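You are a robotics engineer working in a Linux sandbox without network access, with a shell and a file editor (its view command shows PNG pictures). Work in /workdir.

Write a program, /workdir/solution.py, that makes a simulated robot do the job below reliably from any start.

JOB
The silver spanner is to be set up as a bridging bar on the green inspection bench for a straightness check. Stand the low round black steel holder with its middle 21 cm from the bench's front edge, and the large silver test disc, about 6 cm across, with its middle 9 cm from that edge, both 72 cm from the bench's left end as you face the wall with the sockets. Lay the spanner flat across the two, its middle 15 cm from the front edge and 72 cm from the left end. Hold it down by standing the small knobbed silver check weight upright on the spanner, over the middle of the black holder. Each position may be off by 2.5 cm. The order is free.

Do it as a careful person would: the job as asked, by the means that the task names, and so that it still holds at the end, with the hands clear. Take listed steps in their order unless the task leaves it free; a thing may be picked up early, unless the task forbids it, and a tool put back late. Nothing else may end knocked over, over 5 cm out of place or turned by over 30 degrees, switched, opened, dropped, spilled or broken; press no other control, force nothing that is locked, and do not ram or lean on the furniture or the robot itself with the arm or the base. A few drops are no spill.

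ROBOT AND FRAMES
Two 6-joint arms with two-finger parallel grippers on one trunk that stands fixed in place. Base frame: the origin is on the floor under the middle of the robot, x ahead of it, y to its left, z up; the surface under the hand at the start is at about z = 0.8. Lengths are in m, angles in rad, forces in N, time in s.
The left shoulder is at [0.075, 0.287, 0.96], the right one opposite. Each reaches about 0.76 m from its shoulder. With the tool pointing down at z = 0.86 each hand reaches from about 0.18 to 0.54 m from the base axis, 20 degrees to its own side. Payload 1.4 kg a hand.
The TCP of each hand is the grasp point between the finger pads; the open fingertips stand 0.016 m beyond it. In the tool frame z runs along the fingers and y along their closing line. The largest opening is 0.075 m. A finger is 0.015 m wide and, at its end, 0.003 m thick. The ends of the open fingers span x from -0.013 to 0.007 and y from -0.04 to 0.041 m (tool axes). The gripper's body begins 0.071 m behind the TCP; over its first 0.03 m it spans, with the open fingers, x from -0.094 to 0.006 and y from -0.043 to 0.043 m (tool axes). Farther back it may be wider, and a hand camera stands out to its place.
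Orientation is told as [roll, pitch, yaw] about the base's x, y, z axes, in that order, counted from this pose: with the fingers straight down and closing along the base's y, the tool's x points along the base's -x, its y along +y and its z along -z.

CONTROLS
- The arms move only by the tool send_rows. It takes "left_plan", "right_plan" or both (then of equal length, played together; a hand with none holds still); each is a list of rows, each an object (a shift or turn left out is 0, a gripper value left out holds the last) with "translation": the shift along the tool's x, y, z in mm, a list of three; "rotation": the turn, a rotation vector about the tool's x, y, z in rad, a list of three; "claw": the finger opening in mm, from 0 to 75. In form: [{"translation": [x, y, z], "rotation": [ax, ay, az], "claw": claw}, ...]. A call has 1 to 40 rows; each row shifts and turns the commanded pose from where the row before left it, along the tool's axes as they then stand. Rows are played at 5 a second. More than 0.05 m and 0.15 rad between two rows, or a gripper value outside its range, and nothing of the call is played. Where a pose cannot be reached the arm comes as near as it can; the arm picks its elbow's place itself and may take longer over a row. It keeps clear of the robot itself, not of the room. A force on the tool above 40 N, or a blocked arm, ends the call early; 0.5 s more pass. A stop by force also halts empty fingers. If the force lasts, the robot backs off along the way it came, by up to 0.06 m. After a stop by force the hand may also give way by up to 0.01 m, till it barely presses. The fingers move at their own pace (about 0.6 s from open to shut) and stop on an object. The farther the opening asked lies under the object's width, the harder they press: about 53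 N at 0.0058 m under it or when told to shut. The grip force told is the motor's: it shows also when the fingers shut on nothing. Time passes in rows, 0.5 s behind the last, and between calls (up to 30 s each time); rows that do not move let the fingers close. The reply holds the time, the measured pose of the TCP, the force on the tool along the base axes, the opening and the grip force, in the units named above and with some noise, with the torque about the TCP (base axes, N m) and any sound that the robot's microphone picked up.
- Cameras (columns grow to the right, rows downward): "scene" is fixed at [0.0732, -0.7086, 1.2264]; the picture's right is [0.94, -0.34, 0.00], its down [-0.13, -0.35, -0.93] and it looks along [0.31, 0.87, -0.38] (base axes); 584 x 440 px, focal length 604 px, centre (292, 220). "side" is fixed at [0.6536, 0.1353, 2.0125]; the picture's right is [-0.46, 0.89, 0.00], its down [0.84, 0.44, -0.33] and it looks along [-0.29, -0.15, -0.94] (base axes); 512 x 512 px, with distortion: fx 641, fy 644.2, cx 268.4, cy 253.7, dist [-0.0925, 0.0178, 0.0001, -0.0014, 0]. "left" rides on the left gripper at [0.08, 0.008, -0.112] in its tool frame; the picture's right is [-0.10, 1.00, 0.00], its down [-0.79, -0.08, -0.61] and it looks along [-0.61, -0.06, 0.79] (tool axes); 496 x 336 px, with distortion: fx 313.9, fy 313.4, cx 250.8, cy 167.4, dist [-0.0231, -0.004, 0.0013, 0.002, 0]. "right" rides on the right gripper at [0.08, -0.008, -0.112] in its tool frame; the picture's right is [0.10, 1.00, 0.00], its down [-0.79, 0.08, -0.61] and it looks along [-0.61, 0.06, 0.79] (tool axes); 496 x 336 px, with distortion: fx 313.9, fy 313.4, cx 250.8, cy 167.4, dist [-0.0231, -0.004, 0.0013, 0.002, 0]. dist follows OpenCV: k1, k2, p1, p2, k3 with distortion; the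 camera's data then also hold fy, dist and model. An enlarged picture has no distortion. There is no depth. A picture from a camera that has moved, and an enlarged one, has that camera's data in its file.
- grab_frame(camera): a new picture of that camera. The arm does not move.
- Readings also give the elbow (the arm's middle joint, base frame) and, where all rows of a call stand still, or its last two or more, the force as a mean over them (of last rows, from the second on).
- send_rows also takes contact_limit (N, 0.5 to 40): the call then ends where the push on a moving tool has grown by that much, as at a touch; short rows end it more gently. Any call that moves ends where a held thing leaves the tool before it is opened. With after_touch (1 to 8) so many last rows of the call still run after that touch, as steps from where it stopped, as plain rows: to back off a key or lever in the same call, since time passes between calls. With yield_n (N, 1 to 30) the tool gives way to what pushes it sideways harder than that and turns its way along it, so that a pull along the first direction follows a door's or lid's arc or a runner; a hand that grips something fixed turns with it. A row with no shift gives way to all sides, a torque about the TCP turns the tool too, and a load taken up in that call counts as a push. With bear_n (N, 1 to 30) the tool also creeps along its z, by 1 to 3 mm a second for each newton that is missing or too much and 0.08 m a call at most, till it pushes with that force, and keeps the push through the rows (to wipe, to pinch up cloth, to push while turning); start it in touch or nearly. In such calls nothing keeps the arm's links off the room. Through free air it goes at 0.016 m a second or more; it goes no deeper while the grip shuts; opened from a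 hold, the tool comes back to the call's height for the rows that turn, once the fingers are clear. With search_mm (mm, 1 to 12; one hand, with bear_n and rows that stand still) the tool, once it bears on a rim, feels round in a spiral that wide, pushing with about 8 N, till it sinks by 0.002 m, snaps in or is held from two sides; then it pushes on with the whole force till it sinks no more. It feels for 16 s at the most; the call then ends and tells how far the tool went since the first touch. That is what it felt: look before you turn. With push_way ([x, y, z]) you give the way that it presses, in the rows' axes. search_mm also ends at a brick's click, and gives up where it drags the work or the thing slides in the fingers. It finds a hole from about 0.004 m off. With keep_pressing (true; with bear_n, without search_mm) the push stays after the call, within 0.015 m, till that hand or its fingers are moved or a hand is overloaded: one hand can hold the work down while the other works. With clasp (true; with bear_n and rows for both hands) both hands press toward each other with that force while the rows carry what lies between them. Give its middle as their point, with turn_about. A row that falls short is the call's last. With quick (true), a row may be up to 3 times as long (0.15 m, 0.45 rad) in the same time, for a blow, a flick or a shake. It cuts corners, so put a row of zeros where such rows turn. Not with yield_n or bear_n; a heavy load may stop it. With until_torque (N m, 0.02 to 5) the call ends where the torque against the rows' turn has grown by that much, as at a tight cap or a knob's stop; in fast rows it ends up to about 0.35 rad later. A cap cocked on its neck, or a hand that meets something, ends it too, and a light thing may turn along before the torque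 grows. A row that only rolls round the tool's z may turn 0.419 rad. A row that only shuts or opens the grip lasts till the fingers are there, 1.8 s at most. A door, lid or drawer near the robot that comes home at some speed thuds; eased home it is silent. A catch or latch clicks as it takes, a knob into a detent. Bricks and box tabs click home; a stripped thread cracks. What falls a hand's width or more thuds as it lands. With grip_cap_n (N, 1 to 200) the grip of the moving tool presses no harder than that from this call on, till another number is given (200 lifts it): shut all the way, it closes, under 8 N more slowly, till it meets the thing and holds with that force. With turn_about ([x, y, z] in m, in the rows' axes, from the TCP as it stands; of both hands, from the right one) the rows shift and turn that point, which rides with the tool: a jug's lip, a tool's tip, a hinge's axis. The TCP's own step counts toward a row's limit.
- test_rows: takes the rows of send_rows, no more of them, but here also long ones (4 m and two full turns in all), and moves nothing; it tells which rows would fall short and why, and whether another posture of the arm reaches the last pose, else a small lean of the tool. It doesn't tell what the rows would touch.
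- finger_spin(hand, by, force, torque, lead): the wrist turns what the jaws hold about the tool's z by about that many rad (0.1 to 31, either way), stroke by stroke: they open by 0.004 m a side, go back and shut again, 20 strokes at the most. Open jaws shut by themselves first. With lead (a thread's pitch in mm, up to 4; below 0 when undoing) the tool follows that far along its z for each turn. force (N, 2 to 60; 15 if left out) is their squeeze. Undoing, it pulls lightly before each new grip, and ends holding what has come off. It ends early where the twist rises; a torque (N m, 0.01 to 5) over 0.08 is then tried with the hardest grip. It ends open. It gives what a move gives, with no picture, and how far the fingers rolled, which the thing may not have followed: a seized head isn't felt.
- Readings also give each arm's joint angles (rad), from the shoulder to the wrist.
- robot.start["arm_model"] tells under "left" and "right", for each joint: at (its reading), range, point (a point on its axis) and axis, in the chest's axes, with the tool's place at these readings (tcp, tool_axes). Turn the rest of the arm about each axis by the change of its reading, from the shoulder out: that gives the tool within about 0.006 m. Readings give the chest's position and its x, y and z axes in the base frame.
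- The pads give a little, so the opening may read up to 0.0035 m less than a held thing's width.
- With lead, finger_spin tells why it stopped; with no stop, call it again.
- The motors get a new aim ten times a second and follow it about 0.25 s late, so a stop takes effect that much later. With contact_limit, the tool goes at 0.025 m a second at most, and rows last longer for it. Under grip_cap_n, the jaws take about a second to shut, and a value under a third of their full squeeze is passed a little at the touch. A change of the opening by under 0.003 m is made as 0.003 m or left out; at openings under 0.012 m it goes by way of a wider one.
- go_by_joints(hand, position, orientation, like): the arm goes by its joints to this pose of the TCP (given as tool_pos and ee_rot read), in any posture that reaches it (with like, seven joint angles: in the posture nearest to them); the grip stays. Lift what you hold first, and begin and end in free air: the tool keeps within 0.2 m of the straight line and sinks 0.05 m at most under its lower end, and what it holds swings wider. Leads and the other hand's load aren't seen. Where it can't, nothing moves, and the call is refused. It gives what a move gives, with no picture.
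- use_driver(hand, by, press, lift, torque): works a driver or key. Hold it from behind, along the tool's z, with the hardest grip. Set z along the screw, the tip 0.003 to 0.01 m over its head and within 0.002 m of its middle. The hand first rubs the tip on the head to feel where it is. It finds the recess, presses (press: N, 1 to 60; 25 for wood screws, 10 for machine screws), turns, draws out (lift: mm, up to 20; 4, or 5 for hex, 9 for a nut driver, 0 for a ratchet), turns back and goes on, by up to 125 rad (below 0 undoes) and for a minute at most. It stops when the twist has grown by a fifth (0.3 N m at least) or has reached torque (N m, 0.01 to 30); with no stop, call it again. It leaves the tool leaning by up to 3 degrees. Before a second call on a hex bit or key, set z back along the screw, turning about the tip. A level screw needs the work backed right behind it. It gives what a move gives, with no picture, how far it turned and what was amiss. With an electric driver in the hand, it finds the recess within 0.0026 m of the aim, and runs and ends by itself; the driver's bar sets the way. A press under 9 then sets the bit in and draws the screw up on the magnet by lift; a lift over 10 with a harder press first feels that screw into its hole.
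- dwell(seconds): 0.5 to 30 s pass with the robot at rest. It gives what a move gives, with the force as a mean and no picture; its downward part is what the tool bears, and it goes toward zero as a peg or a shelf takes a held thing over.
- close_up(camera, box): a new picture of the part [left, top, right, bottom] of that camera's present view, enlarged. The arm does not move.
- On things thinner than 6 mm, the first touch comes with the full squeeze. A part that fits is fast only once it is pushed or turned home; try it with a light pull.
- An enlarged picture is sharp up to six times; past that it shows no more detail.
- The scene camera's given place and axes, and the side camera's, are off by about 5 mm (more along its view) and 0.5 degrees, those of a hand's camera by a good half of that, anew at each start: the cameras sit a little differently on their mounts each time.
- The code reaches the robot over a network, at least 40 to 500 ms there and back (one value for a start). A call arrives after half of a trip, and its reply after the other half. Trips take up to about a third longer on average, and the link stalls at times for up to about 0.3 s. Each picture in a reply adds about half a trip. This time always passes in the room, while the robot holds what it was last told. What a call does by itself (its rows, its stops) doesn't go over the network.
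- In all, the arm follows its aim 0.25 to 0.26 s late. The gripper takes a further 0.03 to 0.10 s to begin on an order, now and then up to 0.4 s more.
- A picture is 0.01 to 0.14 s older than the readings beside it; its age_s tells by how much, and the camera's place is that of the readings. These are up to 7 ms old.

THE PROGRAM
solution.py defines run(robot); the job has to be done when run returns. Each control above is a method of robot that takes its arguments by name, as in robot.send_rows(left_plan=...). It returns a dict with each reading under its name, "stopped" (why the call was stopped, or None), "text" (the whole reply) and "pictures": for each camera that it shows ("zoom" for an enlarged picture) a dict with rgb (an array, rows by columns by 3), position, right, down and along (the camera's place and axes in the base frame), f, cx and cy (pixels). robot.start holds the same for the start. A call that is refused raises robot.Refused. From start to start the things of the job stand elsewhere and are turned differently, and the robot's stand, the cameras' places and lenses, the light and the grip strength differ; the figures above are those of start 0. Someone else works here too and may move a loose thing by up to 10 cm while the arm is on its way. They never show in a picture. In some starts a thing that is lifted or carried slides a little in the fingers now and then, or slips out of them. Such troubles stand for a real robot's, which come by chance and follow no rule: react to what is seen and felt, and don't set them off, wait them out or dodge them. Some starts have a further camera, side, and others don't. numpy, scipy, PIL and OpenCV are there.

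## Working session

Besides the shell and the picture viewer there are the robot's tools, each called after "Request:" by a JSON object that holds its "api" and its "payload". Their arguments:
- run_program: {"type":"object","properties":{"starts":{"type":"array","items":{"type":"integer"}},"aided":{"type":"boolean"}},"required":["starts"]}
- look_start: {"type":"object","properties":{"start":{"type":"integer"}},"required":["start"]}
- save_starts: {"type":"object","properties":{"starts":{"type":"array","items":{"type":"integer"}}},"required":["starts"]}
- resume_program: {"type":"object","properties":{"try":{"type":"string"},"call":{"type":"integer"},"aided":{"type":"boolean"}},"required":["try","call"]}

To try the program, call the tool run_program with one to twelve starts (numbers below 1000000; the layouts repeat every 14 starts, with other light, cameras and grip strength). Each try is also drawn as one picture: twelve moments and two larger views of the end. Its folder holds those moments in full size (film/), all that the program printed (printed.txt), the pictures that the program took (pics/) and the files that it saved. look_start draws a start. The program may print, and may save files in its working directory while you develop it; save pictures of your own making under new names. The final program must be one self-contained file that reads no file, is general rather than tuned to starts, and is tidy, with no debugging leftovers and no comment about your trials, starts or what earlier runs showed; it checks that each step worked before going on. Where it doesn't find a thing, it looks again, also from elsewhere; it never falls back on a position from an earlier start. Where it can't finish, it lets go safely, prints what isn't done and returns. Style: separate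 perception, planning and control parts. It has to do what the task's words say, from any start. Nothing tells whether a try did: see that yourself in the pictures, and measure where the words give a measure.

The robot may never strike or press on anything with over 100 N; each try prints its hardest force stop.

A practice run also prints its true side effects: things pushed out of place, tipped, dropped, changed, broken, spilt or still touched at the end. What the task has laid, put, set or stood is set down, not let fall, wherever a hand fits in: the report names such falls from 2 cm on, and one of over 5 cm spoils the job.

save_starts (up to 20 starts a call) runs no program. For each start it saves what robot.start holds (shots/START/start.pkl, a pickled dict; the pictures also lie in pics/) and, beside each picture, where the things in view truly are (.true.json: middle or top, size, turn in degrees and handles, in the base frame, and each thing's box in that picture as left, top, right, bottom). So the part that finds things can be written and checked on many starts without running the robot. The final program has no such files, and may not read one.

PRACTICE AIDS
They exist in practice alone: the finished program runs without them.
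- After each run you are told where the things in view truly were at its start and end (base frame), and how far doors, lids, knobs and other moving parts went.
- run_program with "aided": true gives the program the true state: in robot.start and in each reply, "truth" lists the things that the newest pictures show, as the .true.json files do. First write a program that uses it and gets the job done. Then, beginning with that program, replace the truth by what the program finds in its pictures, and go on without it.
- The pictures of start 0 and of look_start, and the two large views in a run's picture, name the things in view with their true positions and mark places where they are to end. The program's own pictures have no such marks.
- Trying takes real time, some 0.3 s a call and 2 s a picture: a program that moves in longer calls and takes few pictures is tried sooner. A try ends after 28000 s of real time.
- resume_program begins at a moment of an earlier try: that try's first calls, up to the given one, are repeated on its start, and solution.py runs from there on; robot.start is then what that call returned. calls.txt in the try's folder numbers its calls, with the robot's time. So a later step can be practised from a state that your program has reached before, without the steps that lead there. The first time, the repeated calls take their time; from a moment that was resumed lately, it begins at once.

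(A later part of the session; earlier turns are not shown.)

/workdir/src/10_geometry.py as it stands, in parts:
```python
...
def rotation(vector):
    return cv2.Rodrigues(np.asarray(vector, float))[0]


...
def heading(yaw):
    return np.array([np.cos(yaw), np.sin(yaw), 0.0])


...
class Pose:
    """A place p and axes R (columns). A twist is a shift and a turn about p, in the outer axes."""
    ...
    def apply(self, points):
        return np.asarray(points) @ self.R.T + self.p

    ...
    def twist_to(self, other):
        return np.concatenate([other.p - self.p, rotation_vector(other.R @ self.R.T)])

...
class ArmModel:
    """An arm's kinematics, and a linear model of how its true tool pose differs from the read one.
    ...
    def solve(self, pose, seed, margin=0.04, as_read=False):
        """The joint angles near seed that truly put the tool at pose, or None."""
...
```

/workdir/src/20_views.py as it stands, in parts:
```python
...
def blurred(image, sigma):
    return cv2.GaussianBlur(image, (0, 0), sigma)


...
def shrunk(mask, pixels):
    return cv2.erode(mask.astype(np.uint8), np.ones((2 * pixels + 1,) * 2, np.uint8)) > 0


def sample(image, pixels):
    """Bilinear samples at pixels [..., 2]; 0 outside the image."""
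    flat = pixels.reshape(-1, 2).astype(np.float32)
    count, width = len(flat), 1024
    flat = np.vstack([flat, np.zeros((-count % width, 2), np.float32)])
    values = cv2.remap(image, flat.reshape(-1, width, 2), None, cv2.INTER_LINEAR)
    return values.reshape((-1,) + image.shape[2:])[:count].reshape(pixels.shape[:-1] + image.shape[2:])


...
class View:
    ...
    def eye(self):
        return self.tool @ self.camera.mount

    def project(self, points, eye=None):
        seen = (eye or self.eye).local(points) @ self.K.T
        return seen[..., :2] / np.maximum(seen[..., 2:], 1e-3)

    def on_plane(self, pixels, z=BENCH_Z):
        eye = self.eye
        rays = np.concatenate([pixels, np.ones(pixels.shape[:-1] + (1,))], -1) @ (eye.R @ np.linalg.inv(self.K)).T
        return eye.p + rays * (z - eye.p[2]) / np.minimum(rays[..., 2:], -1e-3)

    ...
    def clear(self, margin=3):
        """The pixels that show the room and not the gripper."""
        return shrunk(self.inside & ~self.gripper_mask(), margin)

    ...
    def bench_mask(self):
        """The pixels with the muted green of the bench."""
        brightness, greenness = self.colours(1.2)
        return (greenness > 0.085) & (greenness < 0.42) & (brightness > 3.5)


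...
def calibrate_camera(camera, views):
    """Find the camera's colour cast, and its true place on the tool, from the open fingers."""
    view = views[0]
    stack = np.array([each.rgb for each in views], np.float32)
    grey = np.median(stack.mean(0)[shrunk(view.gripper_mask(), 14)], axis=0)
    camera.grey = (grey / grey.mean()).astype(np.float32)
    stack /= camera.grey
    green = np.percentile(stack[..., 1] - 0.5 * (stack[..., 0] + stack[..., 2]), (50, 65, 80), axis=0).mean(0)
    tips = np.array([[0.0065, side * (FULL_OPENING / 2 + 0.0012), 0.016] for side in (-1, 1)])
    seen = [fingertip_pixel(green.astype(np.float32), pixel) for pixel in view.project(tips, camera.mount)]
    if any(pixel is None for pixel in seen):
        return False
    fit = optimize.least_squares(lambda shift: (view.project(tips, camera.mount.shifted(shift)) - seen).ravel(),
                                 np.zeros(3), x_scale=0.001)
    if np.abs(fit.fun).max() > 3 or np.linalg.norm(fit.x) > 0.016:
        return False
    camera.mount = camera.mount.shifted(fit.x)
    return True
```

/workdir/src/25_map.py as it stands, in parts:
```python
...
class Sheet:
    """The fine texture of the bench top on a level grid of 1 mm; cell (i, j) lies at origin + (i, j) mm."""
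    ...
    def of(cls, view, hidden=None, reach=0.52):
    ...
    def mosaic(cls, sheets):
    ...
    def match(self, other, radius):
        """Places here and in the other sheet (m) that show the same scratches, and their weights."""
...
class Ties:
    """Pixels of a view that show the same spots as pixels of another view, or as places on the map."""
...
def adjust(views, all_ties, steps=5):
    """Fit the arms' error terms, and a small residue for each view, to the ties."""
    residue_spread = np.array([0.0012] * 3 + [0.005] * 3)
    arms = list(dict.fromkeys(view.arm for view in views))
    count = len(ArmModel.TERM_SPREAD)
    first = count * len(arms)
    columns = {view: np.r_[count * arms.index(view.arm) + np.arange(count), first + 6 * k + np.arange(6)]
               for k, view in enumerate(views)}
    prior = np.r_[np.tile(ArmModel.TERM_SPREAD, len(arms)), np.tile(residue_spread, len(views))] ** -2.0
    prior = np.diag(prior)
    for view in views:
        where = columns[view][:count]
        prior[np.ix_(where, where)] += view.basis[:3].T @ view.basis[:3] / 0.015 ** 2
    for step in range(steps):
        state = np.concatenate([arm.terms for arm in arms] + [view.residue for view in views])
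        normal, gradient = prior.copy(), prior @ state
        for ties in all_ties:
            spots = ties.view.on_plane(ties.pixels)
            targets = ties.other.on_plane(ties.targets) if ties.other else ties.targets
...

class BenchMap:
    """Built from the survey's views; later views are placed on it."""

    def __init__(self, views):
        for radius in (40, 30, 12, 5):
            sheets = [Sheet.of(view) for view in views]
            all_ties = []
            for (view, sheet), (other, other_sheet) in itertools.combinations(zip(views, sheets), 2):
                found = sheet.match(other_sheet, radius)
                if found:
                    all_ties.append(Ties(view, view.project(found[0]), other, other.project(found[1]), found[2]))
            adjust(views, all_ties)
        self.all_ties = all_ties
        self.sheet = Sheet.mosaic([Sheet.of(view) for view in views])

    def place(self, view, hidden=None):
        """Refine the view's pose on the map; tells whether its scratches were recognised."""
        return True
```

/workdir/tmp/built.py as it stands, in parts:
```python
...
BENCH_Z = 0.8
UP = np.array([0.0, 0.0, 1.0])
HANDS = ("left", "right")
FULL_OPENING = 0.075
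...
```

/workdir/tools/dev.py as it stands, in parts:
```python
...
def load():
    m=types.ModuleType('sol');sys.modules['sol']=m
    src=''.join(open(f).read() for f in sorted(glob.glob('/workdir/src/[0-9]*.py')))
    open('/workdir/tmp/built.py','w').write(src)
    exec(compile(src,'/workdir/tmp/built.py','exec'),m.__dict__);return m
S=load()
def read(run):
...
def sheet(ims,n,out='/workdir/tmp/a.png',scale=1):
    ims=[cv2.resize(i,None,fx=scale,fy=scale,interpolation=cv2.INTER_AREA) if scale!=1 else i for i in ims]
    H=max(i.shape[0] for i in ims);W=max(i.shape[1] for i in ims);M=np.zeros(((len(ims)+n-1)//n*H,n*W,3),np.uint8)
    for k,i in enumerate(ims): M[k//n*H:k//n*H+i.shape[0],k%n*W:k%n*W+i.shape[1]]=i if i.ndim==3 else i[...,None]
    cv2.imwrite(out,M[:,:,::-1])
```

```bash
cd /workdir && cat tools/dev.py tools/exp_head.py tools/tex.py tmp/t1.py tmp/t3.py && cat solution.py | tail -60
```

```text
import sys,glob,pickle,types,time
import numpy as np,cv2
np.set_printoptions(suppress=True,linewidth=200,precision=1)
def load():
    m=types.ModuleType('sol');sys.modules['sol']=m
    src=''.join(open(f).read() for f in sorted(glob.glob('/workdir/src/[0-9]*.py')))
    open('/workdir/tmp/built.py','w').write(src)
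    exec(compile(src,'/workdir/tmp/built.py','exec'),m.__dict__);return m
S=load()
def read(run):
    d=pickle.load(open(f'/workdir/runs/{run}/log.pkl','rb'));st=d['start']
    arms={h:S.ArmModel(st,h) for h in S.HANDS};cams={h:S.HandCamera(st,h) for h in S.HANDS}
    V=[];last=st;T={t['name']:t for t in st.get('truth',[])}
    for e in d['log']:
        r=e['reply']
        if 't' in r: last=r
        if 'T' in e: T={**e['T'],**T}
        for k,p in r.get('pictures',{}).items():
            if k in S.HANDS or (k=='zoom' and e.get('cam') in S.HANDS):
                h=e['hand'];v=S.View(p,h,cams[h],arms[h],last);v.tag=e['tag'];v.truth={t['name']:t for t in r.get('truth',[])};V.append(v)
    return st,arms,cams,V,T
def sheet(ims,n,out='/workdir/tmp/a.png',scale=1):
    ims=[cv2.resize(i,None,fx=scale,fy=scale,interpolation=cv2.INTER_AREA) if scale!=1 else i for i in ims]
    H=max(i.shape[0] for i in ims);W=max(i.shape[1] for i in ims);M=np.zeros(((len(ims)+n-1)//n*H,n*W,3),np.uint8)
    for k,i in enumerate(ims): M[k//n*H:k//n*H+i.shape[0],k%n*W:k%n*W+i.shape[1]]=i if i.ndim==3 else i[...,None]
    cv2.imwrite(out,M[:,:,::-1])
import numpy as np, pickle, time, cv2
from scipy.spatial.transform import Rotation as Rot
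R0=np.diag([-1.,1.,-1.]);IDX=[0,1,3,4,5,6]
def rotv(v): return cv2.Rodrigues(np.asarray(v,float))[0]
def logR(R): return Rot.from_matrix(R).as_rotvec()
def rpy2R(r): return Rot.from_euler('xyz',r).as_matrix()@R0
def tool_R(yaw,lean): return rpy2R([0,-np.radians(lean),np.radians(yaw)])
LOG=[]
class Arm:
    def __init__(s,start,hand):
        m=start['arm_model'][hand]
        c=np.array(start['chest position']); A=np.array(start['chest axes']).T
        s.at=np.array(m['at'])[IDX]; s.rng=np.array(m['range'])[IDX]
        s.pt=np.array(m['point'])[IDX]@A.T+c; ax=np.array(m['axis'])[IDX]@A.T; s.ax=ax/np.linalg.norm(ax,axis=1)[:,None]
        s.p=A@np.array(m['tcp'])+c; s.R=Rot.from_matrix(A@np.array(m['tool_axes']).T).as_matrix()
    def fk(s,q,full=False):
        R=np.eye(3);t=np.zeros(3);P=[];X=[]
        for i in range(6):
            P.append(R@s.pt[i]+t);X.append(R@s.ax[i])
            Ri=rotv(s.ax[i]*(q[i]-s.at[i]))
            t=t+R@(s.pt[i]-Ri@s.pt[i]);R=R@Ri
        p=R@s.p+t; Rt=R@s.R
        if full: return p,Rt,np.array(P),np.array(X)
        return p,Rt
    def ik(s,p,R,q0=None,margin=0.04,it=40):
        q=(s.at if q0 is None else q0).copy()
        for k in range(it):
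            pp,RR,P,X=s.fk(q,True);J=np.vstack([np.cross(X,pp-P).T,0.2*X.T])
            e=np.r_[p-pp,0.2*logR(R@RR.T)]
            if np.linalg.norm(e)<5e-5: break
            dq=np.linalg.solve(J.T@J+1e-5*np.eye(6),J.T@e)
            dq*=min(1,0.4/np.abs(dq).max())
            q=np.clip(q+dq,s.rng[:,0]+margin,s.rng[:,1]-margin)
        return q,np.linalg.norm(e)
class H:
    def __init__(s,robot,hand):
        s.r=robot;s.h=hand;s.last=robot.start;s.A=Arm(robot.start,hand);s.sync()
    def meas(s): return np.array(s.last[s.h+'_tool_pos']),rpy2R(s.last[s.h+'_ee_rot'])
    @property
    def q(s): return np.array(s.last[s.h+'_joint angles'])[IDX]
    def sync(s): s.p,s.R=s.meas()
    def send(s,poses,tag='',claw=None,**kw):
        rows=[]
        for p,R in poses:
            r={'translation':(s.R.T@(p-s.p)*1000).tolist(),'rotation':logR(s.R.T@R).tolist()}
            if claw is not None: r['claw']=claw
            rows.append(r);s.p,s.R=np.array(p,float),R
        s.last=s.r.send_rows(**{s.h+'_plan':rows},**kw)
        LOG.append(dict(tag=tag,hand=s.h,cmd=(s.p,s.R),reply=dict(s.last)))
        if s.last['stopped'] or 'out of reach' in s.last['text']:
            print(tag,'STOP',s.last['stopped'],[v for k,v in s.last.items() if 'reach' in k]);s.sync()
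        return s.last
    def go(s,p,R,tag='',step=0.04,still=0,**kw):
        rv=logR(s.R.T@R);d=np.asarray(p)-s.p
        n=max(1,int(np.ceil(max(np.linalg.norm(d)/step,np.linalg.norm(rv)/0.14))))
        return s.send([(s.p+d*k/n,s.R@rotv(rv*k/n)) for k in list(range(1,n+1))+[n]*still],tag,**kw)
    def jgo(s,p,R,tag='',**kw):
        q0,_=s.A.ik(s.p,s.R,s.q,margin=0);q1,e=s.A.ik(np.array(p),R,q0)
        if e>1e-3: print('unreachable',s.h,p,round(e,3))
        for n in range(1,40):
            P=[s.A.fk(q0+(q1-q0)*k/n) for k in range(n+1)]
            if all(np.linalg.norm(a[0]-b[0])<.042 and np.linalg.norm(logR(a[1].T@b[1]))<.13 for a,b in zip(P,P[1:])): break
        return s.send(P[1:],tag,**kw)
    def pic(s,cam=None,tag=''):
        r=s.r.grab_frame(camera=cam or s.h)
        LOG.append(dict(tag=tag,hand=s.h,cmd=(s.p,s.R),reply=dict(r)))
        return r
    def zoom(s,cam,box,tag='zoom'):
        r=s.r.close_up(camera=cam,box=[int(b) for b in box]);LOG.append(dict(tag=tag,hand=s.h,cam=cam,reply=dict(r)));return r
    def zoom_at(s,cam,X,h,tag='zoom'):
        pc=s.r.start['pictures'][cam];X=np.array(X)-pc['position'];u=pc['cx']+pc['f']*X@pc['right']/(X@pc['along']);v=pc['cy']+pc['f']*X@pc['down']/(X@pc['along'])
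        return s.zoom(cam,[max(0,u-h),max(0,v-h),u+h,v+h],tag)
def save(robot): pickle.dump(dict(start=dict(robot.start),log=LOG),open('log.pkl','wb'))
SURVEY=[(0.28,0.44,0.98,15,-5),(0.27,0.28,0.98,0,-5),(0.28,0.12,0.98,-10,-5),(0.34,0.0,0.96,-25,0),(0.42,0.03,1.02,-30,22),(0.42,0.17,1.02,0,20),(0.40,0.20,0.96,-40,0),(0.42,0.36,1.0,10,8),(0.37,0.52,0.98,35,0),(0.26,0.52,0.98,20,-5)]
from geo import *
from scipy.optimize import least_squares
def green(rgb):
    f=cv2.GaussianBlur(rgb.astype(np.float32),(0,0),1.2)+4
    g=np.log(f[...,1]/np.sqrt(f[...,0]*f[...,2]))
    return (g>0.09)&(g<0.45)&(f[...,1]>45)
def band(gray,ok,s1,s2):
    m=ok.astype(np.float32);G=lambda a,s:cv2.GaussianBlur(a,(0,0),s)
    b=G(gray*m,s1)/(G(m,s1)+1e-4)-G(gray*m,s2)/(G(m,s2)+1e-4)
    return b*m
def loggray(rgb): return np.log(rgb.astype(np.float32).mean(2)+10)
def benchmask(rgb,er=7):
    m=green(rgb).astype(np.uint8)
    m=cv2.morphologyEx(m,cv2.MORPH_CLOSE,np.ones((3,3),np.uint8))
    return cv2.erode(m,np.ones((er,er),np.uint8))
class Map:
    def __init__(s,b):
        d=np.load('/workdir/tools/map.npz'); s.t=d['t'];s.ok=d['ok'];s.o=np.array([b[0]-0.18,b[1]-0.5]);s.res=0.001
        s.pyr={k:cv2.GaussianBlur(s.t,(0,0),k) if k else s.t for k in (0,1.5,3)}
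    def view(s,cam,res):
        lg=loggray(cam.rgb);m=benchmask(cam.rgb)
        H,W=s.t.shape
        o,ok=cam.ortho(s.o[0],s.o[0]+H*s.res-1e-6,s.o[1],s.o[1]+W*s.res-1e-6,res,img=np.dstack([lg,m.astype(np.float32)]))
        ok&=o[...,1]>0.99
        return np.clip(band(o[...,0],ok,0.0008/res,0.004/res),-0.04,0.04),ok
    def coarse(s,cam,pivot,rng=6,step=3):
        best=[];t2=cv2.resize(s.pyr[1.5],None,fx=.5,fy=.5,interpolation=cv2.INTER_AREA)
        pad=20;tp=np.pad(t2,pad)
        for rx in np.arange(-rng,rng+.1,step):
          for ry in np.arange(-rng,rng+.1,step):
            for rz in np.arange(-rng,rng+.1,step):
                w=np.radians([rx,ry,rz]);Rw=Rot.from_rotvec(w).as_matrix()
                x=np.r_[Rw@(cam.c-pivot)+pivot-cam.c,w];v,ok=s.view(cam.moved(x),0.002)
                v=cv2.GaussianBlur(v,(0,0),0.7)
                r=cv2.matchTemplate(tp,v[:t2.shape[0],:t2.shape[1]],cv2.TM_CCORR)/np.sqrt((v*v).sum()+1e-9)
                i,j=np.unravel_index(r.argmax(),r.shape);x[:2]+=np.array([i-pad,j-pad])*0.002
                best.append((r.max(),x))
        best.sort(key=lambda a:-a[0]);return [b[1] for b in best[:4]]
    def refine(s,cam,x,levels=(3,1.5,0)):
        x=x.copy()
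        for k in levels:
            for outer in range(2):
                c=cam.moved(x);v,ok=s.view(c,0.001)
                if k: v=cv2.GaussianBlur(v,(0,0),k)
                I,J=np.nonzero(ok[::2,::2]);I*=2;J*=2
                P=np.c_[s.o[0]+I*.001,s.o[1]+J*.001,np.full(len(I),0.8)];keep=np.linalg.norm(P-c.c,axis=1)<0.5
                P=P[keep];val=v[I,J][keep];rays=(P-c.c)@c.R
                if len(P)<200: return x,0,None
                t=s.pyr[k];gx=cv2.Sobel(t,-1,0,1)/8*1000;gy=cv2.Sobel(t,-1,1,0)/8*1000;st=np.dstack([t,gx,gy,s.ok.astype(np.float32)])
                n=len(P)//100*100;rays=rays[:n];val=val[:n]
                for it in range(8):
                    c=cam.moved(x);r=rays@c.R.T;l=(0.8-c.c[2])/r[:,2];D=r*l[:,None];Q=c.c+D
                    u=((Q[:,:2]-s.o)*1000).astype(np.float32).reshape(-1,100,2)
                    a=cv2.remap(st,u[...,1],u[...,0],cv2.INTER_LINEAR).reshape(-1,4);g=a[:,3]>.99
                    n3=np.c_[a[:,1],a[:,2],-(a[:,1]*D[:,0]+a[:,2]*D[:,1])/D[:,2]]
                    Jm=np.c_[n3,np.cross(D,n3)][g];gain=(a[g,0]@val[g])/(val[g]@val[g]+1e-12)
                    e=a[g,0]-gain*val[g];w=1/(1+(e/(2*e.std()+1e-9))**2)
                    Hs=(Jm*w[:,None]).T@Jm;dx=-np.linalg.solve(Hs+1e-6*np.eye(6),(Jm*w[:,None]).T@e)
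                    x[:3]+=dx[:3];x[3:]=(Rot.from_rotvec(dx[3:])*Rot.from_rotvec(x[3:])).as_rotvec()
        ncc=np.corrcoef(a[g,0],val[g])[0,1]
        return x,ncc,np.sqrt(np.diag(np.linalg.inv(Hs+1e-6*np.eye(6))))*e.std()*2
    def locate(s,cam,pivot,x0=None):
        if x0 is not None:
            r=s.refine(cam,x0)
            if r[1]>0.4: return r
        rs=[s.refine(cam,x) for x in s.coarse(cam,pivot)[:2]]
        return max(rs,key=lambda r:r[1] if np.isfinite(r[1]) else -1)
import sys;sys.path.insert(0,'tools')
from dev import *
ref=np.load('tools/map.npz');ims=[]
for run in sys.argv[1:]:
    st,arms,cams,V,T=read(run);sv=[v for v in V if v.tag=='sweep'][:20]
    for h in S.HANDS: S.calibrate_camera(cams[h],[v for v in sv if v.hand==h])
    t0=time.time();M=S.BenchMap(sv)
    res=np.array([v.residue for v in sv])*np.r_[[1000]*3,[57.3]*3]
    miss=np.concatenate([np.einsum('nij,nj->ni',t.weights,(t.view.on_plane(t.pixels)-t.other.on_plane(t.targets))[:,:2]) for t in M.all_ties])
    print(run,'t %.1f'%(time.time()-t0),'pairs',len(M.all_ties),'ties',len(miss),'miss',np.round(np.median(abs(miss))*1.48,2),'per view',[sum(len(t.pixels) for t in M.all_ties if v in(t.view,t.other)) for v in sv],'res',np.round(np.sqrt((res**2).mean(0)),2).tolist())
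    b=T['inspection bench front']['top'];R=S.Sheet(np.round([b[0]*1000-180,b[1]*1000-500]),S.blurred(ref['t'],0.7),ref['ok'].astype(np.float32))
    M.sheet._corners=None;f=R.match(M.sheet,30)
    A,_=cv2.estimateAffine2D(f[0][:,:2]*1000,f[1][:,:2]*1000,ransacReprojThreshold=5);c=np.array([b[0],b[1],1e-3])*1000
    print('   vs ref n',len(f[0]),'shift',A@c-c[:2],'lin*1000',((A[:,:2]-np.eye(2))*1000).ravel(),'rms',np.round((f[0][:,:2]*1000@A[:,:2].T+A[:,2]-f[1][:,:2]*1000).std(),2))
    ims.append(np.clip(128+M.sheet.texture*6000,0,255).astype(np.uint8))
sheet(ims[:2],1)
import sys;sys.path.insert(0,'tools')
from dev import *
for h in S.HANDS:
    o=[]
    for s in range(40):
        st=pickle.load(open(f'shots/{s}/start.pkl','rb'));c=S.HandCamera(st,h);m0=c.mount
        v=S.View(st['pictures'][h],h,c,S.ArmModel(st,h),st)
        if S.calibrate_camera(c,[v]): o.append((c.mount.p-m0.p)*1000)
    o=np.array(o);print(h,len(o),'mean',o.mean(0),'med',np.median(o,0),'sd',o.std(0),'along',(o@m0.R).mean(0),(o@m0.R).std(0))
for run in ['007_start%d'%i for i in (0,2,3,5,6,7)]:
    st,arms,cams,V,T=read(run);sv=[v for v in V if v.tag=='sweep'][:20];out=[]
    for h in S.HANDS:
        m0=cams[h].mount
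        for vs in ([v for v in sv if v.hand==h],[v for v in sv if v.hand==h][:4],[v for v in sv if v.hand==h][4:]):
            cams[h].mount=m0;out.append((S.calibrate_camera(cams[h],vs),(cams[h].mount.p-m0.p)*1000))
    print(run,*[str(o[1])+('' if o[0] else 'X') for o in out])
    def __init__(s,robot,hand):
        s.r=robot;s.h=hand;s.last=robot.start;s.A=Arm(robot.start,hand);s.sync()
    def meas(s): return np.array(s.last[s.h+'_tool_pos']),rpy2R(s.last[s.h+'_ee_rot'])
    @property
    def q(s): return np.array(s.last[s.h+'_joint angles'])[IDX]
    def sync(s): s.p,s.R=s.meas()
    def send(s,poses,tag='',claw=None,**kw):
        rows=[]
        for p,R in poses:
            r={'translation':(s.R.T@(p-s.p)*1000).tolist(),'rotation':logR(s.R.T@R).tolist()}
            if claw is not None: r['claw']=claw
            rows.append(r);s.p,s.R=np.array(p,float),R
        s.last=s.r.send_rows(**{s.h+'_plan':rows},**kw)
        LOG.append(dict(tag=tag,hand=s.h,cmd=(s.p,s.R),reply=dict(s.last)))
        if s.last['stopped'] or 'out of reach' in s.last['text']:
            print(tag,'STOP',s.last['stopped'],[v for k,v in s.last.items() if 'reach' in k]);s.sync()
        return s.last
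    def go(s,p,R,tag='',step=0.04,still=0,**kw):
        rv=logR(s.R.T@R);d=np.asarray(p)-s.p
        n=max(1,int(np.ceil(max(np.linalg.norm(d)/step,np.linalg.norm(rv)/0.14))))
        return s.send([(s.p+d*k/n,s.R@rotv(rv*k/n)) for k in list(range(1,n+1))+[n]*still],tag,**kw)
    def jgo(s,p,R,tag='',**kw):
        q0,_=s.A.ik(s.p,s.R,s.q,margin=0);q1,e=s.A.ik(np.array(p),R,q0)
        if e>1e-3: print('unreachable',s.h,p,round(e,3))
        for n in range(1,40):
            P=[s.A.fk(q0+(q1-q0)*k/n) for k in range(n+1)]
            if all(np.linalg.norm(a[0]-b[0])<.042 and np.linalg.norm(logR(a[1].T@b[1]))<.13 for a,b in zip(P,P[1:])): break
        return s.send(P[1:],tag,**kw)
    def pic(s,cam=None,tag=''):
        r=s.r.grab_frame(camera=cam or s.h)
        LOG.append(dict(tag=tag,hand=s.h,cmd=(s.p,s.R),reply=dict(r)))
        return r
    def zoom(s,cam,box,tag='zoom'):
        r=s.r.close_up(camera=cam,box=[int(b) for b in box]);LOG.append(dict(tag=tag,hand=s.h,cam=cam,reply=dict(r)));return r
    def zoom_at(s,cam,X,h,tag='zoom'):
        pc=s.r.start['pictures'][cam];X=np.array(X)-pc['position'];u=pc['cx']+pc['f']*X@pc['right']/(X@pc['along']);v=pc['cy']+pc['f']*X@pc['down']/(X@pc['along'])
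        return s.zoom(cam,[max(0,u-h),max(0,v-h),u+h,v+h],tag)
def save(robot): pickle.dump(dict(start=dict(robot.start),log=LOG),open('log.pkl','wb'))
SURVEY=[(0.28,0.44,0.98,15,-5),(0.27,0.28,0.98,0,-5),(0.28,0.12,0.98,-10,-5),(0.34,0.0,0.96,-25,0),(0.42,0.03,1.02,-30,22),(0.42,0.17,1.02,0,20),(0.40,0.20,0.96,-40,0),(0.42,0.36,1.0,10,8),(0.37,0.52,0.98,35,0),(0.26,0.52,0.98,20,-5)]
SV={'left':[(0.28,0.12,0.98,0,-5),(0.40,0.10,0.95,-20,12),(0.43,0.20,1.02,0,22),(0.33,0.2,0.92,-10,20),(0.27,0.28,0.98,0,-5),(0.38,0.26,0.96,35,0),(0.42,0.40,1.0,20,10),(0.28,0.44,0.98,15,-5),(0.30,0.54,0.98,30,0)],
'right':[(0.28,-0.10,0.98,0,-5),(0.33,0.0,0.96,25,5),(0.42,-0.03,1.02,25,24),(0.43,-0.18,1.02,0,20),(0.40,-0.20,0.96,40,0),(0.27,-0.26,0.98,15,-5),(0.34,-0.25,0.92,-10,22),(0.42,-0.36,1.0,0,10),(0.27,-0.45,0.98,0,-5)]}
def run(robot):
    T={t['name']:t for t in robot.start['truth']}
    L=H(robot,'left');Rr=H(robot,'right')
    def park(A): A.jgo([0.27,0.5 if A is L else -0.47,0.98],tool_R(0,0))
    park(Rr)
    for A in (L,Rr):
        for k,(x,y,z,yaw,lean) in enumerate(SV[A.h]):
            A.jgo([x,y,z],tool_R(yaw,lean));r=A.pic(tag='sweep')
            for t in r['truth']: T[t['name']]=t
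            if k==0: A.zoom(A.h,[130,60,380,200],'fingers')
    for n,lean in (('threaded bolt holder',30),('hardness test block',30),('spanner',10),('check weight',15)):
        w=np.array(T[n]['centre']);A=L if w[1]>0 else Rr
        yaw=0 if n=='spanner' else np.degrees(np.arctan2(w[1]-A.A.pt[0][1],w[0]-0.06))
        p=np.array([w[0]-0.03*np.cos(np.radians(yaw)),w[1]-0.03*np.sin(np.radians(yaw)),0.885])
        while A.A.ik(p,tool_R(yaw,lean))[1]>1e-3 and lean<50: lean+=5
        A.jgo([min(p[0],0.5),p[1],0.96],tool_R(yaw,lean+5));A.jgo(p,tool_R(yaw,lean));A.pic(tag='hover '+n);A.zoom(A.h,[126,10,374,178],'hoverzoom '+n)
        A.jgo([min(p[0],0.5),p[1],0.96],tool_R(yaw,lean+5));park(A)
    LOG.append(dict(tag='truth',reply={},T=T))
    save(robot)
```

View /workdir/start0/pics/000_scene.png

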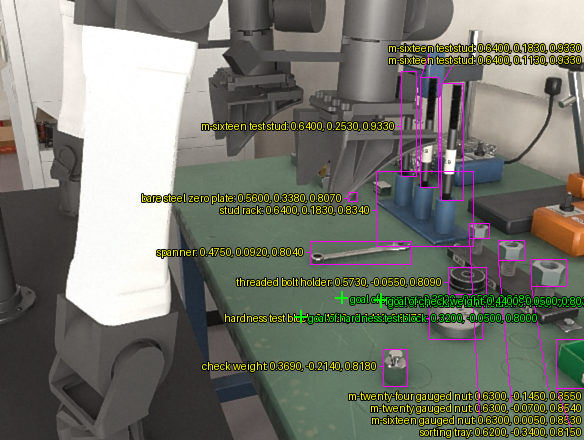

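```bash
cd /workdir && cat > tmp/v1.py <<'E'
import sys;sys.path.insert(0,'tools')
from dev import *
st,arms,cams,V,T=read(sys.argv[1])
sv=[v for v in V if v.tag=='sweep']
sheet([v.rgb for v in sv],4,scale=0.9)
print({k:np.round(t.get('centre',t.get('top')),3).tolist() for k,t in T.items()})
E
python3 tmp/v1.py 007_start6
```

```text
{'threaded bolt holder': [0.679, 0.038, 0.809], 'inspection bench front': [0.47, -0.1, 0.8], 'hardness test block': [0.653, -0.182, 0.807], 'spanner': [0.539, 0.098, 0.804], 'check weight': [0.425, -0.194, 0.818], 'm-twenty-four gauged nut': [0.73, -0.195, 0.855], 'm-sixteen hex nut': [0.672, 0.512, 0.81], 'bare steel zero plate': [0.66, 0.347, 0.807], 'm-twenty gauged nut': [0.73, -0.12, 0.854], 'm-sixteen test stud': [0.74, 0.122, 0.933], 'm-sixteen gauged nut': [0.73, -0.045, 0.853], 'stud rack': [0.74, 0.192, 0.834], 'gauge block': [0.74, 0.347, 0.81], 'sample tray': [0.7, 0.512, 0.812], 'sorting tray': [0.72, -0.58, 0.815], 'm-sixteen hex bolt': [0.72, -0.58, 0.813]}
```

View /workdir/tmp/a.png

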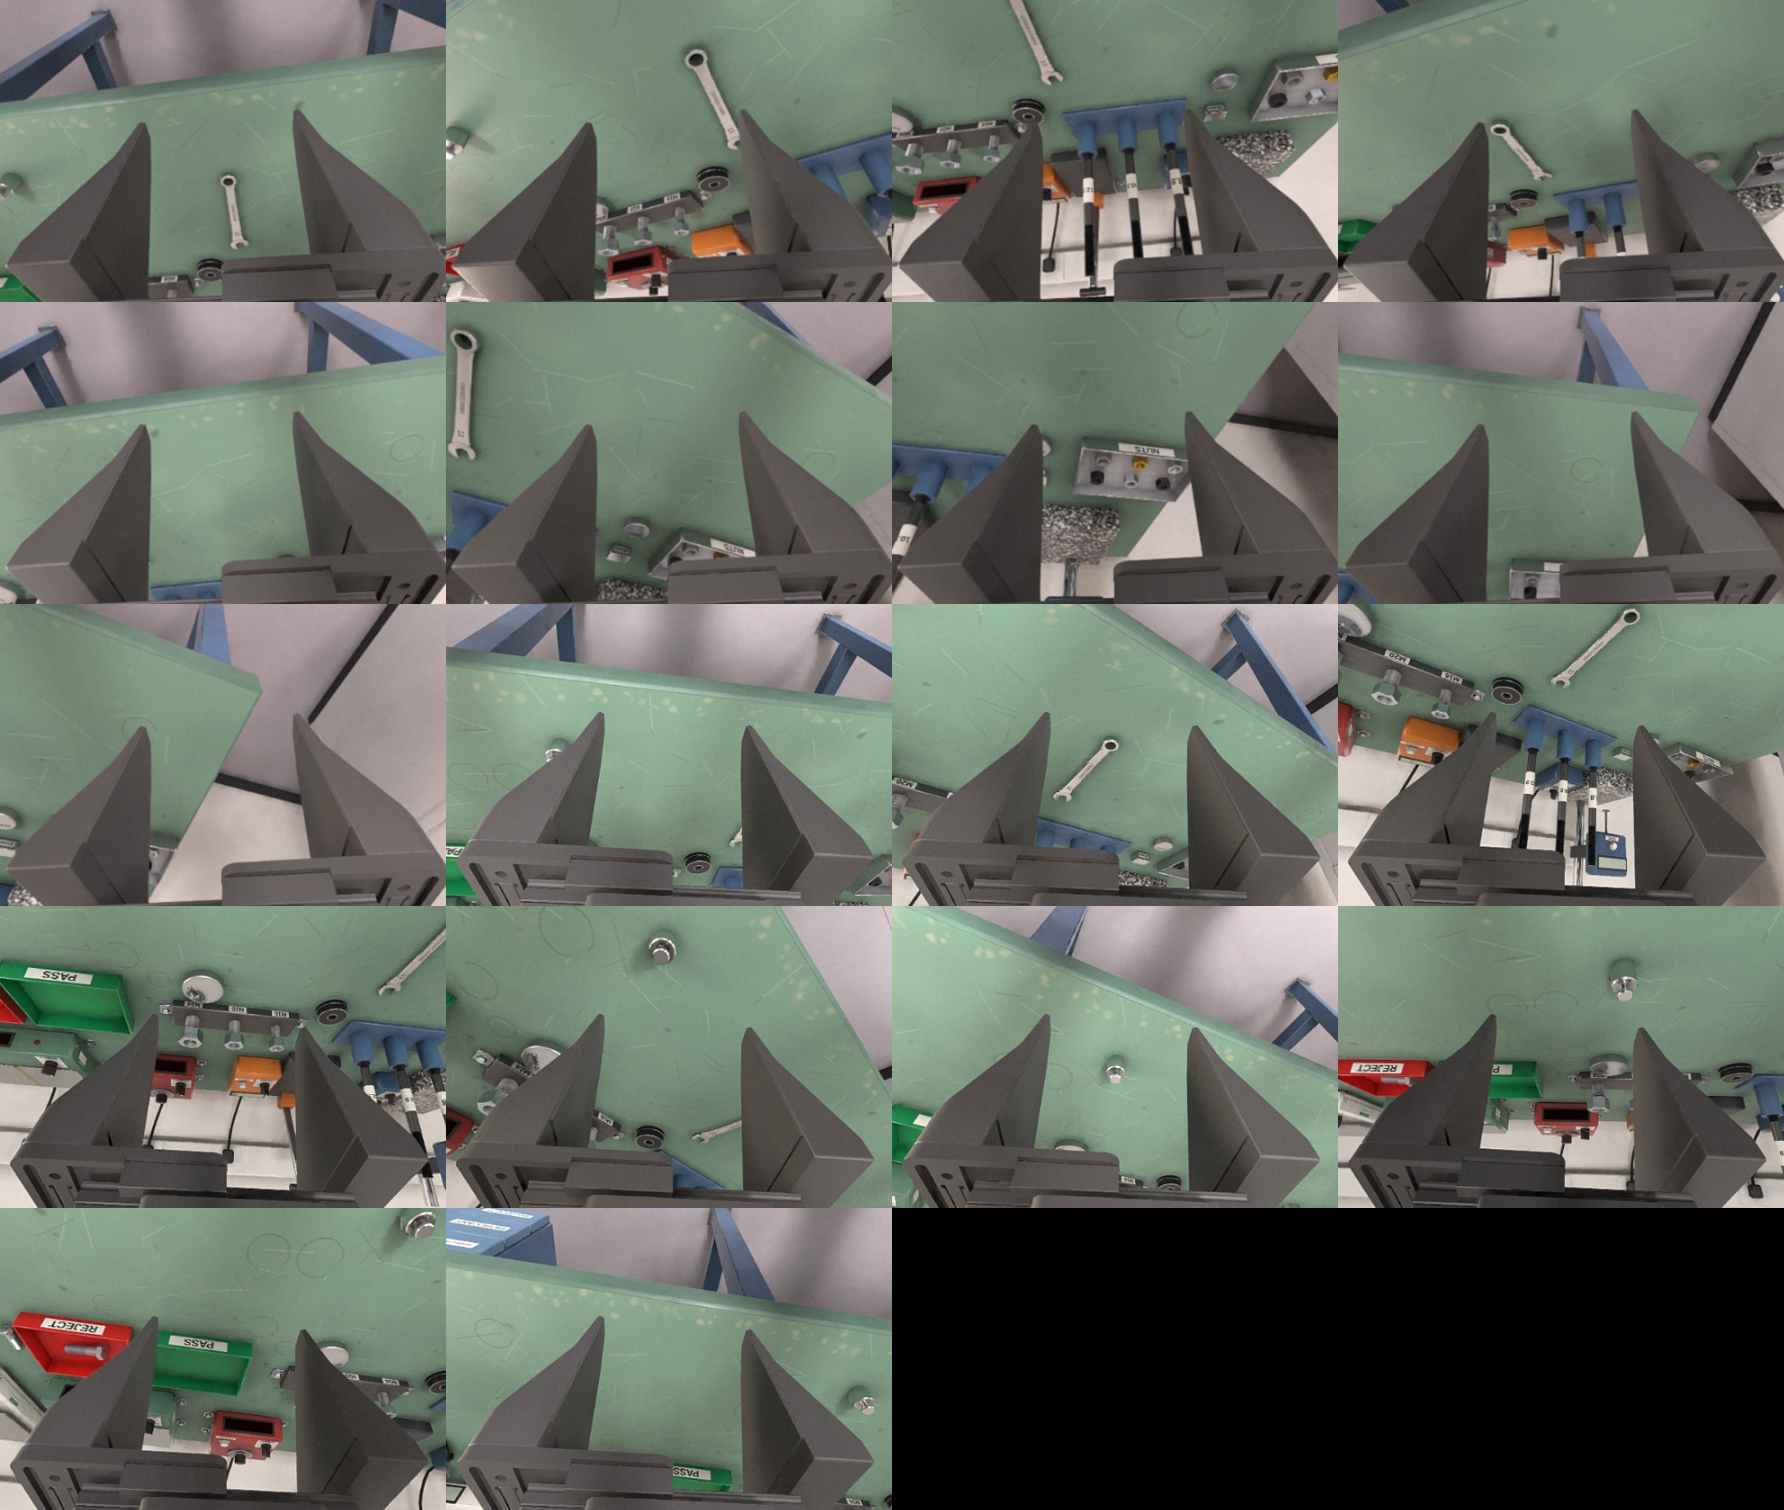

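```bash
cd /workdir && python3 - <<'E'
import re
s=open('src/25_map.py').read()
s=s[:s.index('class BenchMap:')]
s=s.replace("""    residue_spread = np.array([0.0012] * 3 + [0.005] * 3)
    arms""","""    arms""")
s=s.replace("""    prior = np.r_[np.tile(ArmModel.TERM_SPREAD, len(arms)), np.tile(residue_spread, len(views))] ** -2.0
    prior = np.diag(prior)
""","""    spreads = [ArmModel.TERM_SPREAD] * len(arms) + [np.repeat([0.0012, 0.005], 3)] * len(views)
    prior = np.diag(np.concatenate(spreads) ** -2.0)
""")
s+='''class BenchMap:
    """Built from the survey's views; later views are placed on it and keep the arms' models true."""

    def __init__(self, views):
        for radius in (40, 30, 12, 5):
            sheets = [Sheet.of(view) for view in views]
            all_ties = []
            for (view, sheet), (other, other_sheet) in itertools.combinations(zip(views, sheets), 2):
                found = sheet.match(other_sheet, radius)
                if found:
                    all_ties.append(Ties(view, view.project(found[0]), other, other.project(found[1]), found[2]))
            adjust(views, all_ties)
        self.sheet = Sheet.mosaic([Sheet.of(view) for view in views])
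        self.ties = {hand: [] for hand in HANDS}
        for view in views:
            self.ties[view.hand] += self._tie(view, 4)

    def _tie(self, view, radius, hidden=None):
        found = Sheet.of(view, hidden).match(self.sheet, radius)
        return [Ties(view, view.project(found[0]), None, found[1], found[2])] if found else []

    def place(self, view, hidden=None):
        """Refine the view's pose on the map; tells whether its scratches were recognised."""
        earlier, newest = self.ties[view.hand], []
        for radius in (20, 6):
            newest = self._tie(view, radius, hidden) or newest
            if newest:
                adjust([ties.view for ties in earlier + newest], earlier + newest, steps=3)
        earlier += newest
        view.arm.residue = view.residue
        return bool(newest)
'''
open('src/25_map.py','w').write(s)
s=open('src/20_views.py').read()
s=s.replace("side * (FULL_OPENING / 2 + 0.0012), 0.016]","side * (FULL_OPENING / 2 + 0.0019), 0.016]")
open('src/20_views.py','w').write(s)
E
python3 tmp/t3.py | head -2
cat >> tools/dev.py <<'E'
ref=np.load('/workdir/tools/map.npz')
def prepared(run):
    """survey-calibrated views (cached)"""
    st,arms,cams,V,T=read(run);sv=[v for v in V if v.tag=='sweep'][:20]
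    for h in S.HANDS: S.calibrate_camera(cams[h],[v for v in sv if v.hand==h])
    M=S.BenchMap(sv)
    b=T['inspection bench front']['top'];R=S.Sheet(np.round([b[0]*1000-180,b[1]*1000-500]),S.blurred(ref['t'],0.7),ref['ok'].astype(np.float32))
    f=R.match(M.sheet,30);A,_=cv2.estimateAffine2D(f[0][:,:2]*1000,f[1][:,:2]*1000,ransacReprojThreshold=5)
    tomap=lambda p:np.r_[(A@np.r_[p[0]*1000,p[1]*1000,1])/1000,p[2]]
    return st,arms,cams,V,T,sv,M,tomap
RUNS=['007_start%d'%i for i in (0,2,3,5,6,7)]
E
cat > tmp/t4.py <<'E'
import sys;sys.path.insert(0,'tools')
from dev import *
for run in RUNS:
    st,arms,cams,V,T,sv,M,tomap=prepared(run)
    for v in V:
        if v.tag.startswith('hover '):
            p0=v.tool;t0=time.time();ok=M.place(v);d=p0.twist_to(v.tool)*np.r_[[1000]*3,[57.3]*3]
            print(run,v.tag[6:14],ok,len(M.ties[v.hand][-1].pixels),d,'res',v.residue*np.r_[[1000]*3,[57.3]*3],'%.2fs'%(time.time()-t0))
E
python3 tmp/t4.py
```

```text
left 37 mean [0.8 0.1 0.4] med [1.4 0.  0.6] sd [2.6 1.7 3. ] along [ 0.1 -0.9 -0.2] [1.8 1.5 3.7]
right 39 mean [ 0.5 -0.4  0.5] med [ 0.5 -0.3 -0. ] sd [2.3 1.7 2.6] along [-0.4 -0.8  0.1] [1.6 1.8 3. ]
007_start0 threaded True 11 [ 1.3  1.2  1.2  0.1 -0.2  0.1] res [ 0.4  0.6  0.4  0.  -0.1  0.1] 0.08s
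007_start0 hardness True 32 [ 1.6 -1.2  0.4  0.1  0.  -0.1] res [ 1.  -1.2  0.3  0.1  0.  -0.1] 0.11s
007_start0 spanner True 38 [-0.2 -0.6 -0.2  0.1  0.2  0.1] res [-0.1 -0.5 -0.   0.1  0.1  0. ] 0.13s
007_start0 check we True 44 [ 0.3 -0.9  0.1  0.  -0.  -0.2] res [ 0.2 -0.8  0.1  0.  -0.  -0.2] 0.11s
007_start2 threaded True 19 [ 0.9  1.8 -0.4  0.1  0.1 -0.2] res [ 0.5  0.8 -0.2  0.1  0.1 -0.1] 0.11s
007_start2 hardness True 15 [ 1.2 -0.3  0.1  0.1 -0.2  0.4] res [ 0.7 -0.3 -0.   0.1 -0.1  0.3] 0.09s
007_start2 spanner True 56 [-0.4 -0.3  0.4  0.1  0.2 -0.1] res [-0.3 -0.2  0.4  0.1  0.2 -0.1] 0.13s
007_start2 check we True 41 [ 0.4 -1.1 -0.1 -0.  -0.  -0.2] res [ 0.4 -0.9 -0.  -0.  -0.  -0.2] 0.14s
007_start3 threaded True 26 [-0.8  0.7 -1.3  0.2 -0.1 -0. ] res [-0.3  0.4 -0.5  0.1 -0.1  0. ] 0.10s
007_start3 hardness True 5 [-0.3  0.7  0.3 -0.2 -0.2  0.3] res [-0.3  0.7  0.2 -0.2 -0.2  0.3] 0.07s
007_start3 spanner True 73 [-0.1 -0.1  0.3 -0.   0.  -0.1] res [-0.1 -0.1  0.3  0.   0.  -0.1] 0.15s
007_start3 check we True 58 [-1.2 -0.9 -1.2 -0.   0.2 -0.1] res [-0.6 -0.4 -0.9 -0.   0.1 -0.1] 0.14s
007_start5 threaded False 88 [0. 0. 0. 0. 0. 0.] res [0. 0. 0. 0. 0. 0.] 0.06s
007_start5 hardness True 5 [0.8 1.1 0.4 0.  0.1 0.1] res [ 0.4  0.5  0.2 -0.   0.1  0.1] 0.06s
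007_start5 spanner True 64 [ 0.1 -0.4 -0.6  0.2  0.3 -0.1] res [ 0.1 -0.4 -0.1  0.1  0.2 -0. ] 0.14s
007_start5 check we True 54 [-0.8 -1.5  0.4 -0.2 -0.1 -0.2] res [-0.4 -1.2  0.2 -0.1 -0.1 -0.2] 0.14s
007_start6 threaded False 72 [0. 0. 0. 0. 0. 0.] res [0. 0. 0. 0. 0. 0.] 0.05s
007_start6 hardness False 86 [0. 0. 0. 0. 0. 0.] res [0. 0. 0. 0. 0. 0.] 0.05s
007_start6 spanner True 36 [-0.4 -0.3 -0.2  0.2  0.4 -0.1] res [-0.3 -0.3  0.2  0.2  0.3 -0.1] 0.13s
007_start6 check we True 63 [-1.3 -0.   1.9  0.  -0.2  0. ] res [-0.6  0.2  1.6  0.  -0.2  0. ] 0.16s
007_start7 threaded True 15 [-0.4 -0.7  0.1  0.3  0.1  0.1] res [-0.2 -0.4  0.   0.2 -0.   0.1] 0.10s
007_start7 hardness True 19 [-0.4 -0.4  0.2 -0.  -0.1  0.2] res [-0.2 -0.1  0.  -0.  -0.1  0.2] 0.10s
007_start7 spanner True 56 [-0.5 -1.   0.2  0.1  0.   0. ] res [-0.4 -0.8  0.2  0.1  0.   0. ] 0.14s
007_start7 check we True 44 [-0.9  0.1  0.2  0.1 -0.1  0. ] res [-0.5  0.1  0.1  0.  -0.1  0. ] 0.14s
```

```bash
cd /workdir && sed -i 's/tips = np.array(\[\[0.0065, side \* (FULL_OPENING \/ 2 + 0.0019), 0.016\]/tips = np.array([[0.006, side * (FULL_OPENING \/ 2 + 0.0019), 0.0156]/' src/20_views.py && python3 tmp/t3.py | head -2
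cat > src/30_bench.py <<'E'


# ----------------------------------------------------------------------------
# Perception: the bench's edges
# ----------------------------------------------------------------------------

def border_spots(view):
    """Spots at bench height where the bench's green ends, and the level directions out of the green."""
    green = cv2.morphologyEx(view.bench_mask().astype(np.uint8), cv2.MORPH_OPEN, np.ones((3, 3), np.uint8))
    green = ndimage.binary_fill_holes(green)
    pixels = np.argwhere(green & ~shrunk(green, 1) & view.clear(8) & framed(green.shape, 4))[::2, ::-1]
    soft = blurred(green.astype(np.float32), 3)
    slope = np.stack([cv2.Sobel(soft, -1, 1, 0), cv2.Sobel(soft, -1, 0, 1)], -1)[pixels[:, 1], pixels[:, 0]]
    slope /= np.linalg.norm(slope, axis=1, keepdims=True) + 1e-9
    spots = view.on_plane(pixels * 1.0)
    along = view.on_plane(pixels + slope @ [[0, 1], [-1, 0]]) - spots
    outward = np.cross(along, UP)
    outward *= -np.sign(np.sum(outward * (view.on_plane(pixels + slope) - spots), axis=1))[:, None]
    outward /= np.linalg.norm(outward, axis=1, keepdims=True) + 1e-12
    near = np.linalg.norm(spots - view.eye.p, axis=1) < 0.6
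    return spots[near], outward[near], np.tile(view.eye.p, (near.sum(), 1))


def find_edge(borders, green_spots, directions):
    """The bench's edge that faces in one of these directions: (direction, offset along it), or None.

    Seen from outside, the green ends at the foot of the top's side face, so that face's height is fitted too.
    """
    spots, outward, eyes = borders
    best = (0, None, None)
    for direction in directions:
        normal = heading(direction)
        offsets = np.sort(spots[outward @ normal > 0.9] @ normal)
        offsets = offsets[offsets > np.percentile(green_spots @ normal, 98.5) - 0.02]
        counts = np.searchsorted(offsets, offsets + 0.012) - np.arange(len(offsets))
        if len(counts) and counts.max() > best[0]:
            best = (counts.max(), direction, offsets[counts.argmax()] + 0.006)
    count, direction, offset = best
    if count < 60:
        return None
    near = (outward @ heading(direction) > 0.9) & (np.abs(spots @ heading(direction) - offset) < 0.03)
    spots, eyes = spots[near], eyes[near]

    def misses(values):
        normal = heading(values[0])
        slant = np.maximum((eyes - spots) @ normal, 0) / (eyes[:, 2] - BENCH_Z)
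        return np.r_[spots @ normal - slant * values[2] - values[1], 0.1 * (values[2] - 0.03)]

    fit = optimize.least_squares(misses, [direction, offset, 0.03], loss="cauchy", f_scale=0.002, x_scale=0.01)
    return fit.x[0], fit.x[1]


def find_bench_corner(views):
    """The bench's front left corner, with x from the front edge to the wall and y leftward; or None."""
    borders = [np.concatenate(part) for part in zip(*map(border_spots, views))]
    green_spots = []
    for view in views:
        spots = view.on_plane(np.argwhere(shrunk(view.bench_mask() & view.clear(), 4)[::8, ::8])[:, ::-1] * 8.0)
        green_spots.append(spots[np.linalg.norm(spots - view.eye.p, axis=1) < 0.6])
    green_spots = np.concatenate(green_spots)
    front = find_edge(borders, green_spots, np.pi + np.radians(np.arange(-30, 30.1)))
    if front is None:
        return None
    left = find_edge(borders, green_spots, [front[0] - np.pi / 2])
    if left is None:
        return None
    corner = np.linalg.solve([heading(front[0]), heading(left[0]), UP], [front[1], left[1], BENCH_Z])
    return Pose(corner, rotation([0, 0, front[0] - np.pi]))
E
python3 - <<'E'
s=open('/workdir/src/20_views.py').read()
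s=s.replace('''def sample(image''','''def framed(shape, margin):
    return np.pad(np.ones((shape[0] - 2 * margin, shape[1] - 2 * margin), bool), margin)


def sample(image''')
open('/workdir/src/20_views.py','w').write(s)
E
cat > tmp/t5.py <<'E'
import sys;sys.path.insert(0,'tools')
from dev import *
for run in RUNS+['006_start1']:
    try: st,arms,cams,V,T,sv,M,tomap=prepared(run)
    except Exception as e: print(run,e);continue
    b=np.array(T['inspection bench front']['top']);t0=time.time()
    c=S.find_bench_corner(sv)
    print(run,None if c is None else ((c.apply([.15,-.72,0])-tomap(b+[.01,0,0]))*1000,(c.apply([.15,-.72,0])-(b+[.01,0,0]))*1000,round(c.yaw*57.3,2)),'%.2f'%(time.time()-t0))
E
python3 tmp/t5.py
```

```text
left 37 mean [0.3 0.1 0. ] med [0.9 0.  0.2] sd [2.6 1.7 3. ] along [ 0.1 -0.3 -0.2] [1.8 1.5 3.7]
right 39 mean [ 0.  -0.4  0.1] med [-0.  -0.3 -0.4] sd [2.3 1.7 2.6] along [-0.4 -0.1  0.1] [1.6 1.8 2.9]
007_start0 (array([ 0.2, -4.2,  0. ]), array([-1.8, -1.4,  0. ]), np.float64(-0.14)) 0.30
007_start2 (array([ 1.6, -5.4,  0. ]), array([ 0.5, -4. ,  0. ]), np.float64(-0.34)) 0.31
007_start3 (array([ 1. , -5.1,  0. ]), array([ 6.4, -6.4,  0. ]), np.float64(0.35)) 0.30
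007_start5 (array([ 1.6, -3.5,  0. ]), array([ 4. , -2.9,  0. ]), np.float64(0.13)) 0.31
007_start6 (array([ 1.9, -4.1,  0. ]), array([ 6.4, -5.4,  0. ]), np.float64(0.15)) 0.29
007_start7 (array([ 1.2, -5.2,  0. ]), array([ 1.1, -5.3,  0. ]), np.float64(0.23)) 0.32
006_start1 (array([ 1.1, -3.2,  0. ]), array([-0.2, -2. ,  0. ]), np.float64(0.11)) 0.33
```

```bash
cd /workdir && cat > tmp/v2.py <<'E'
import sys;sys.path.insert(0,'tools')
from dev import *
ims=[]
for run in RUNS[:1]+RUNS[2:]:
    st,arms,cams,V,T=read(run)
    ims+=[v.rgb for v in V if v.tag.startswith('hover ')]
sheet(ims,4,scale=0.9)
E
python3 tmp/v2.py
```

```text
(no output)
```

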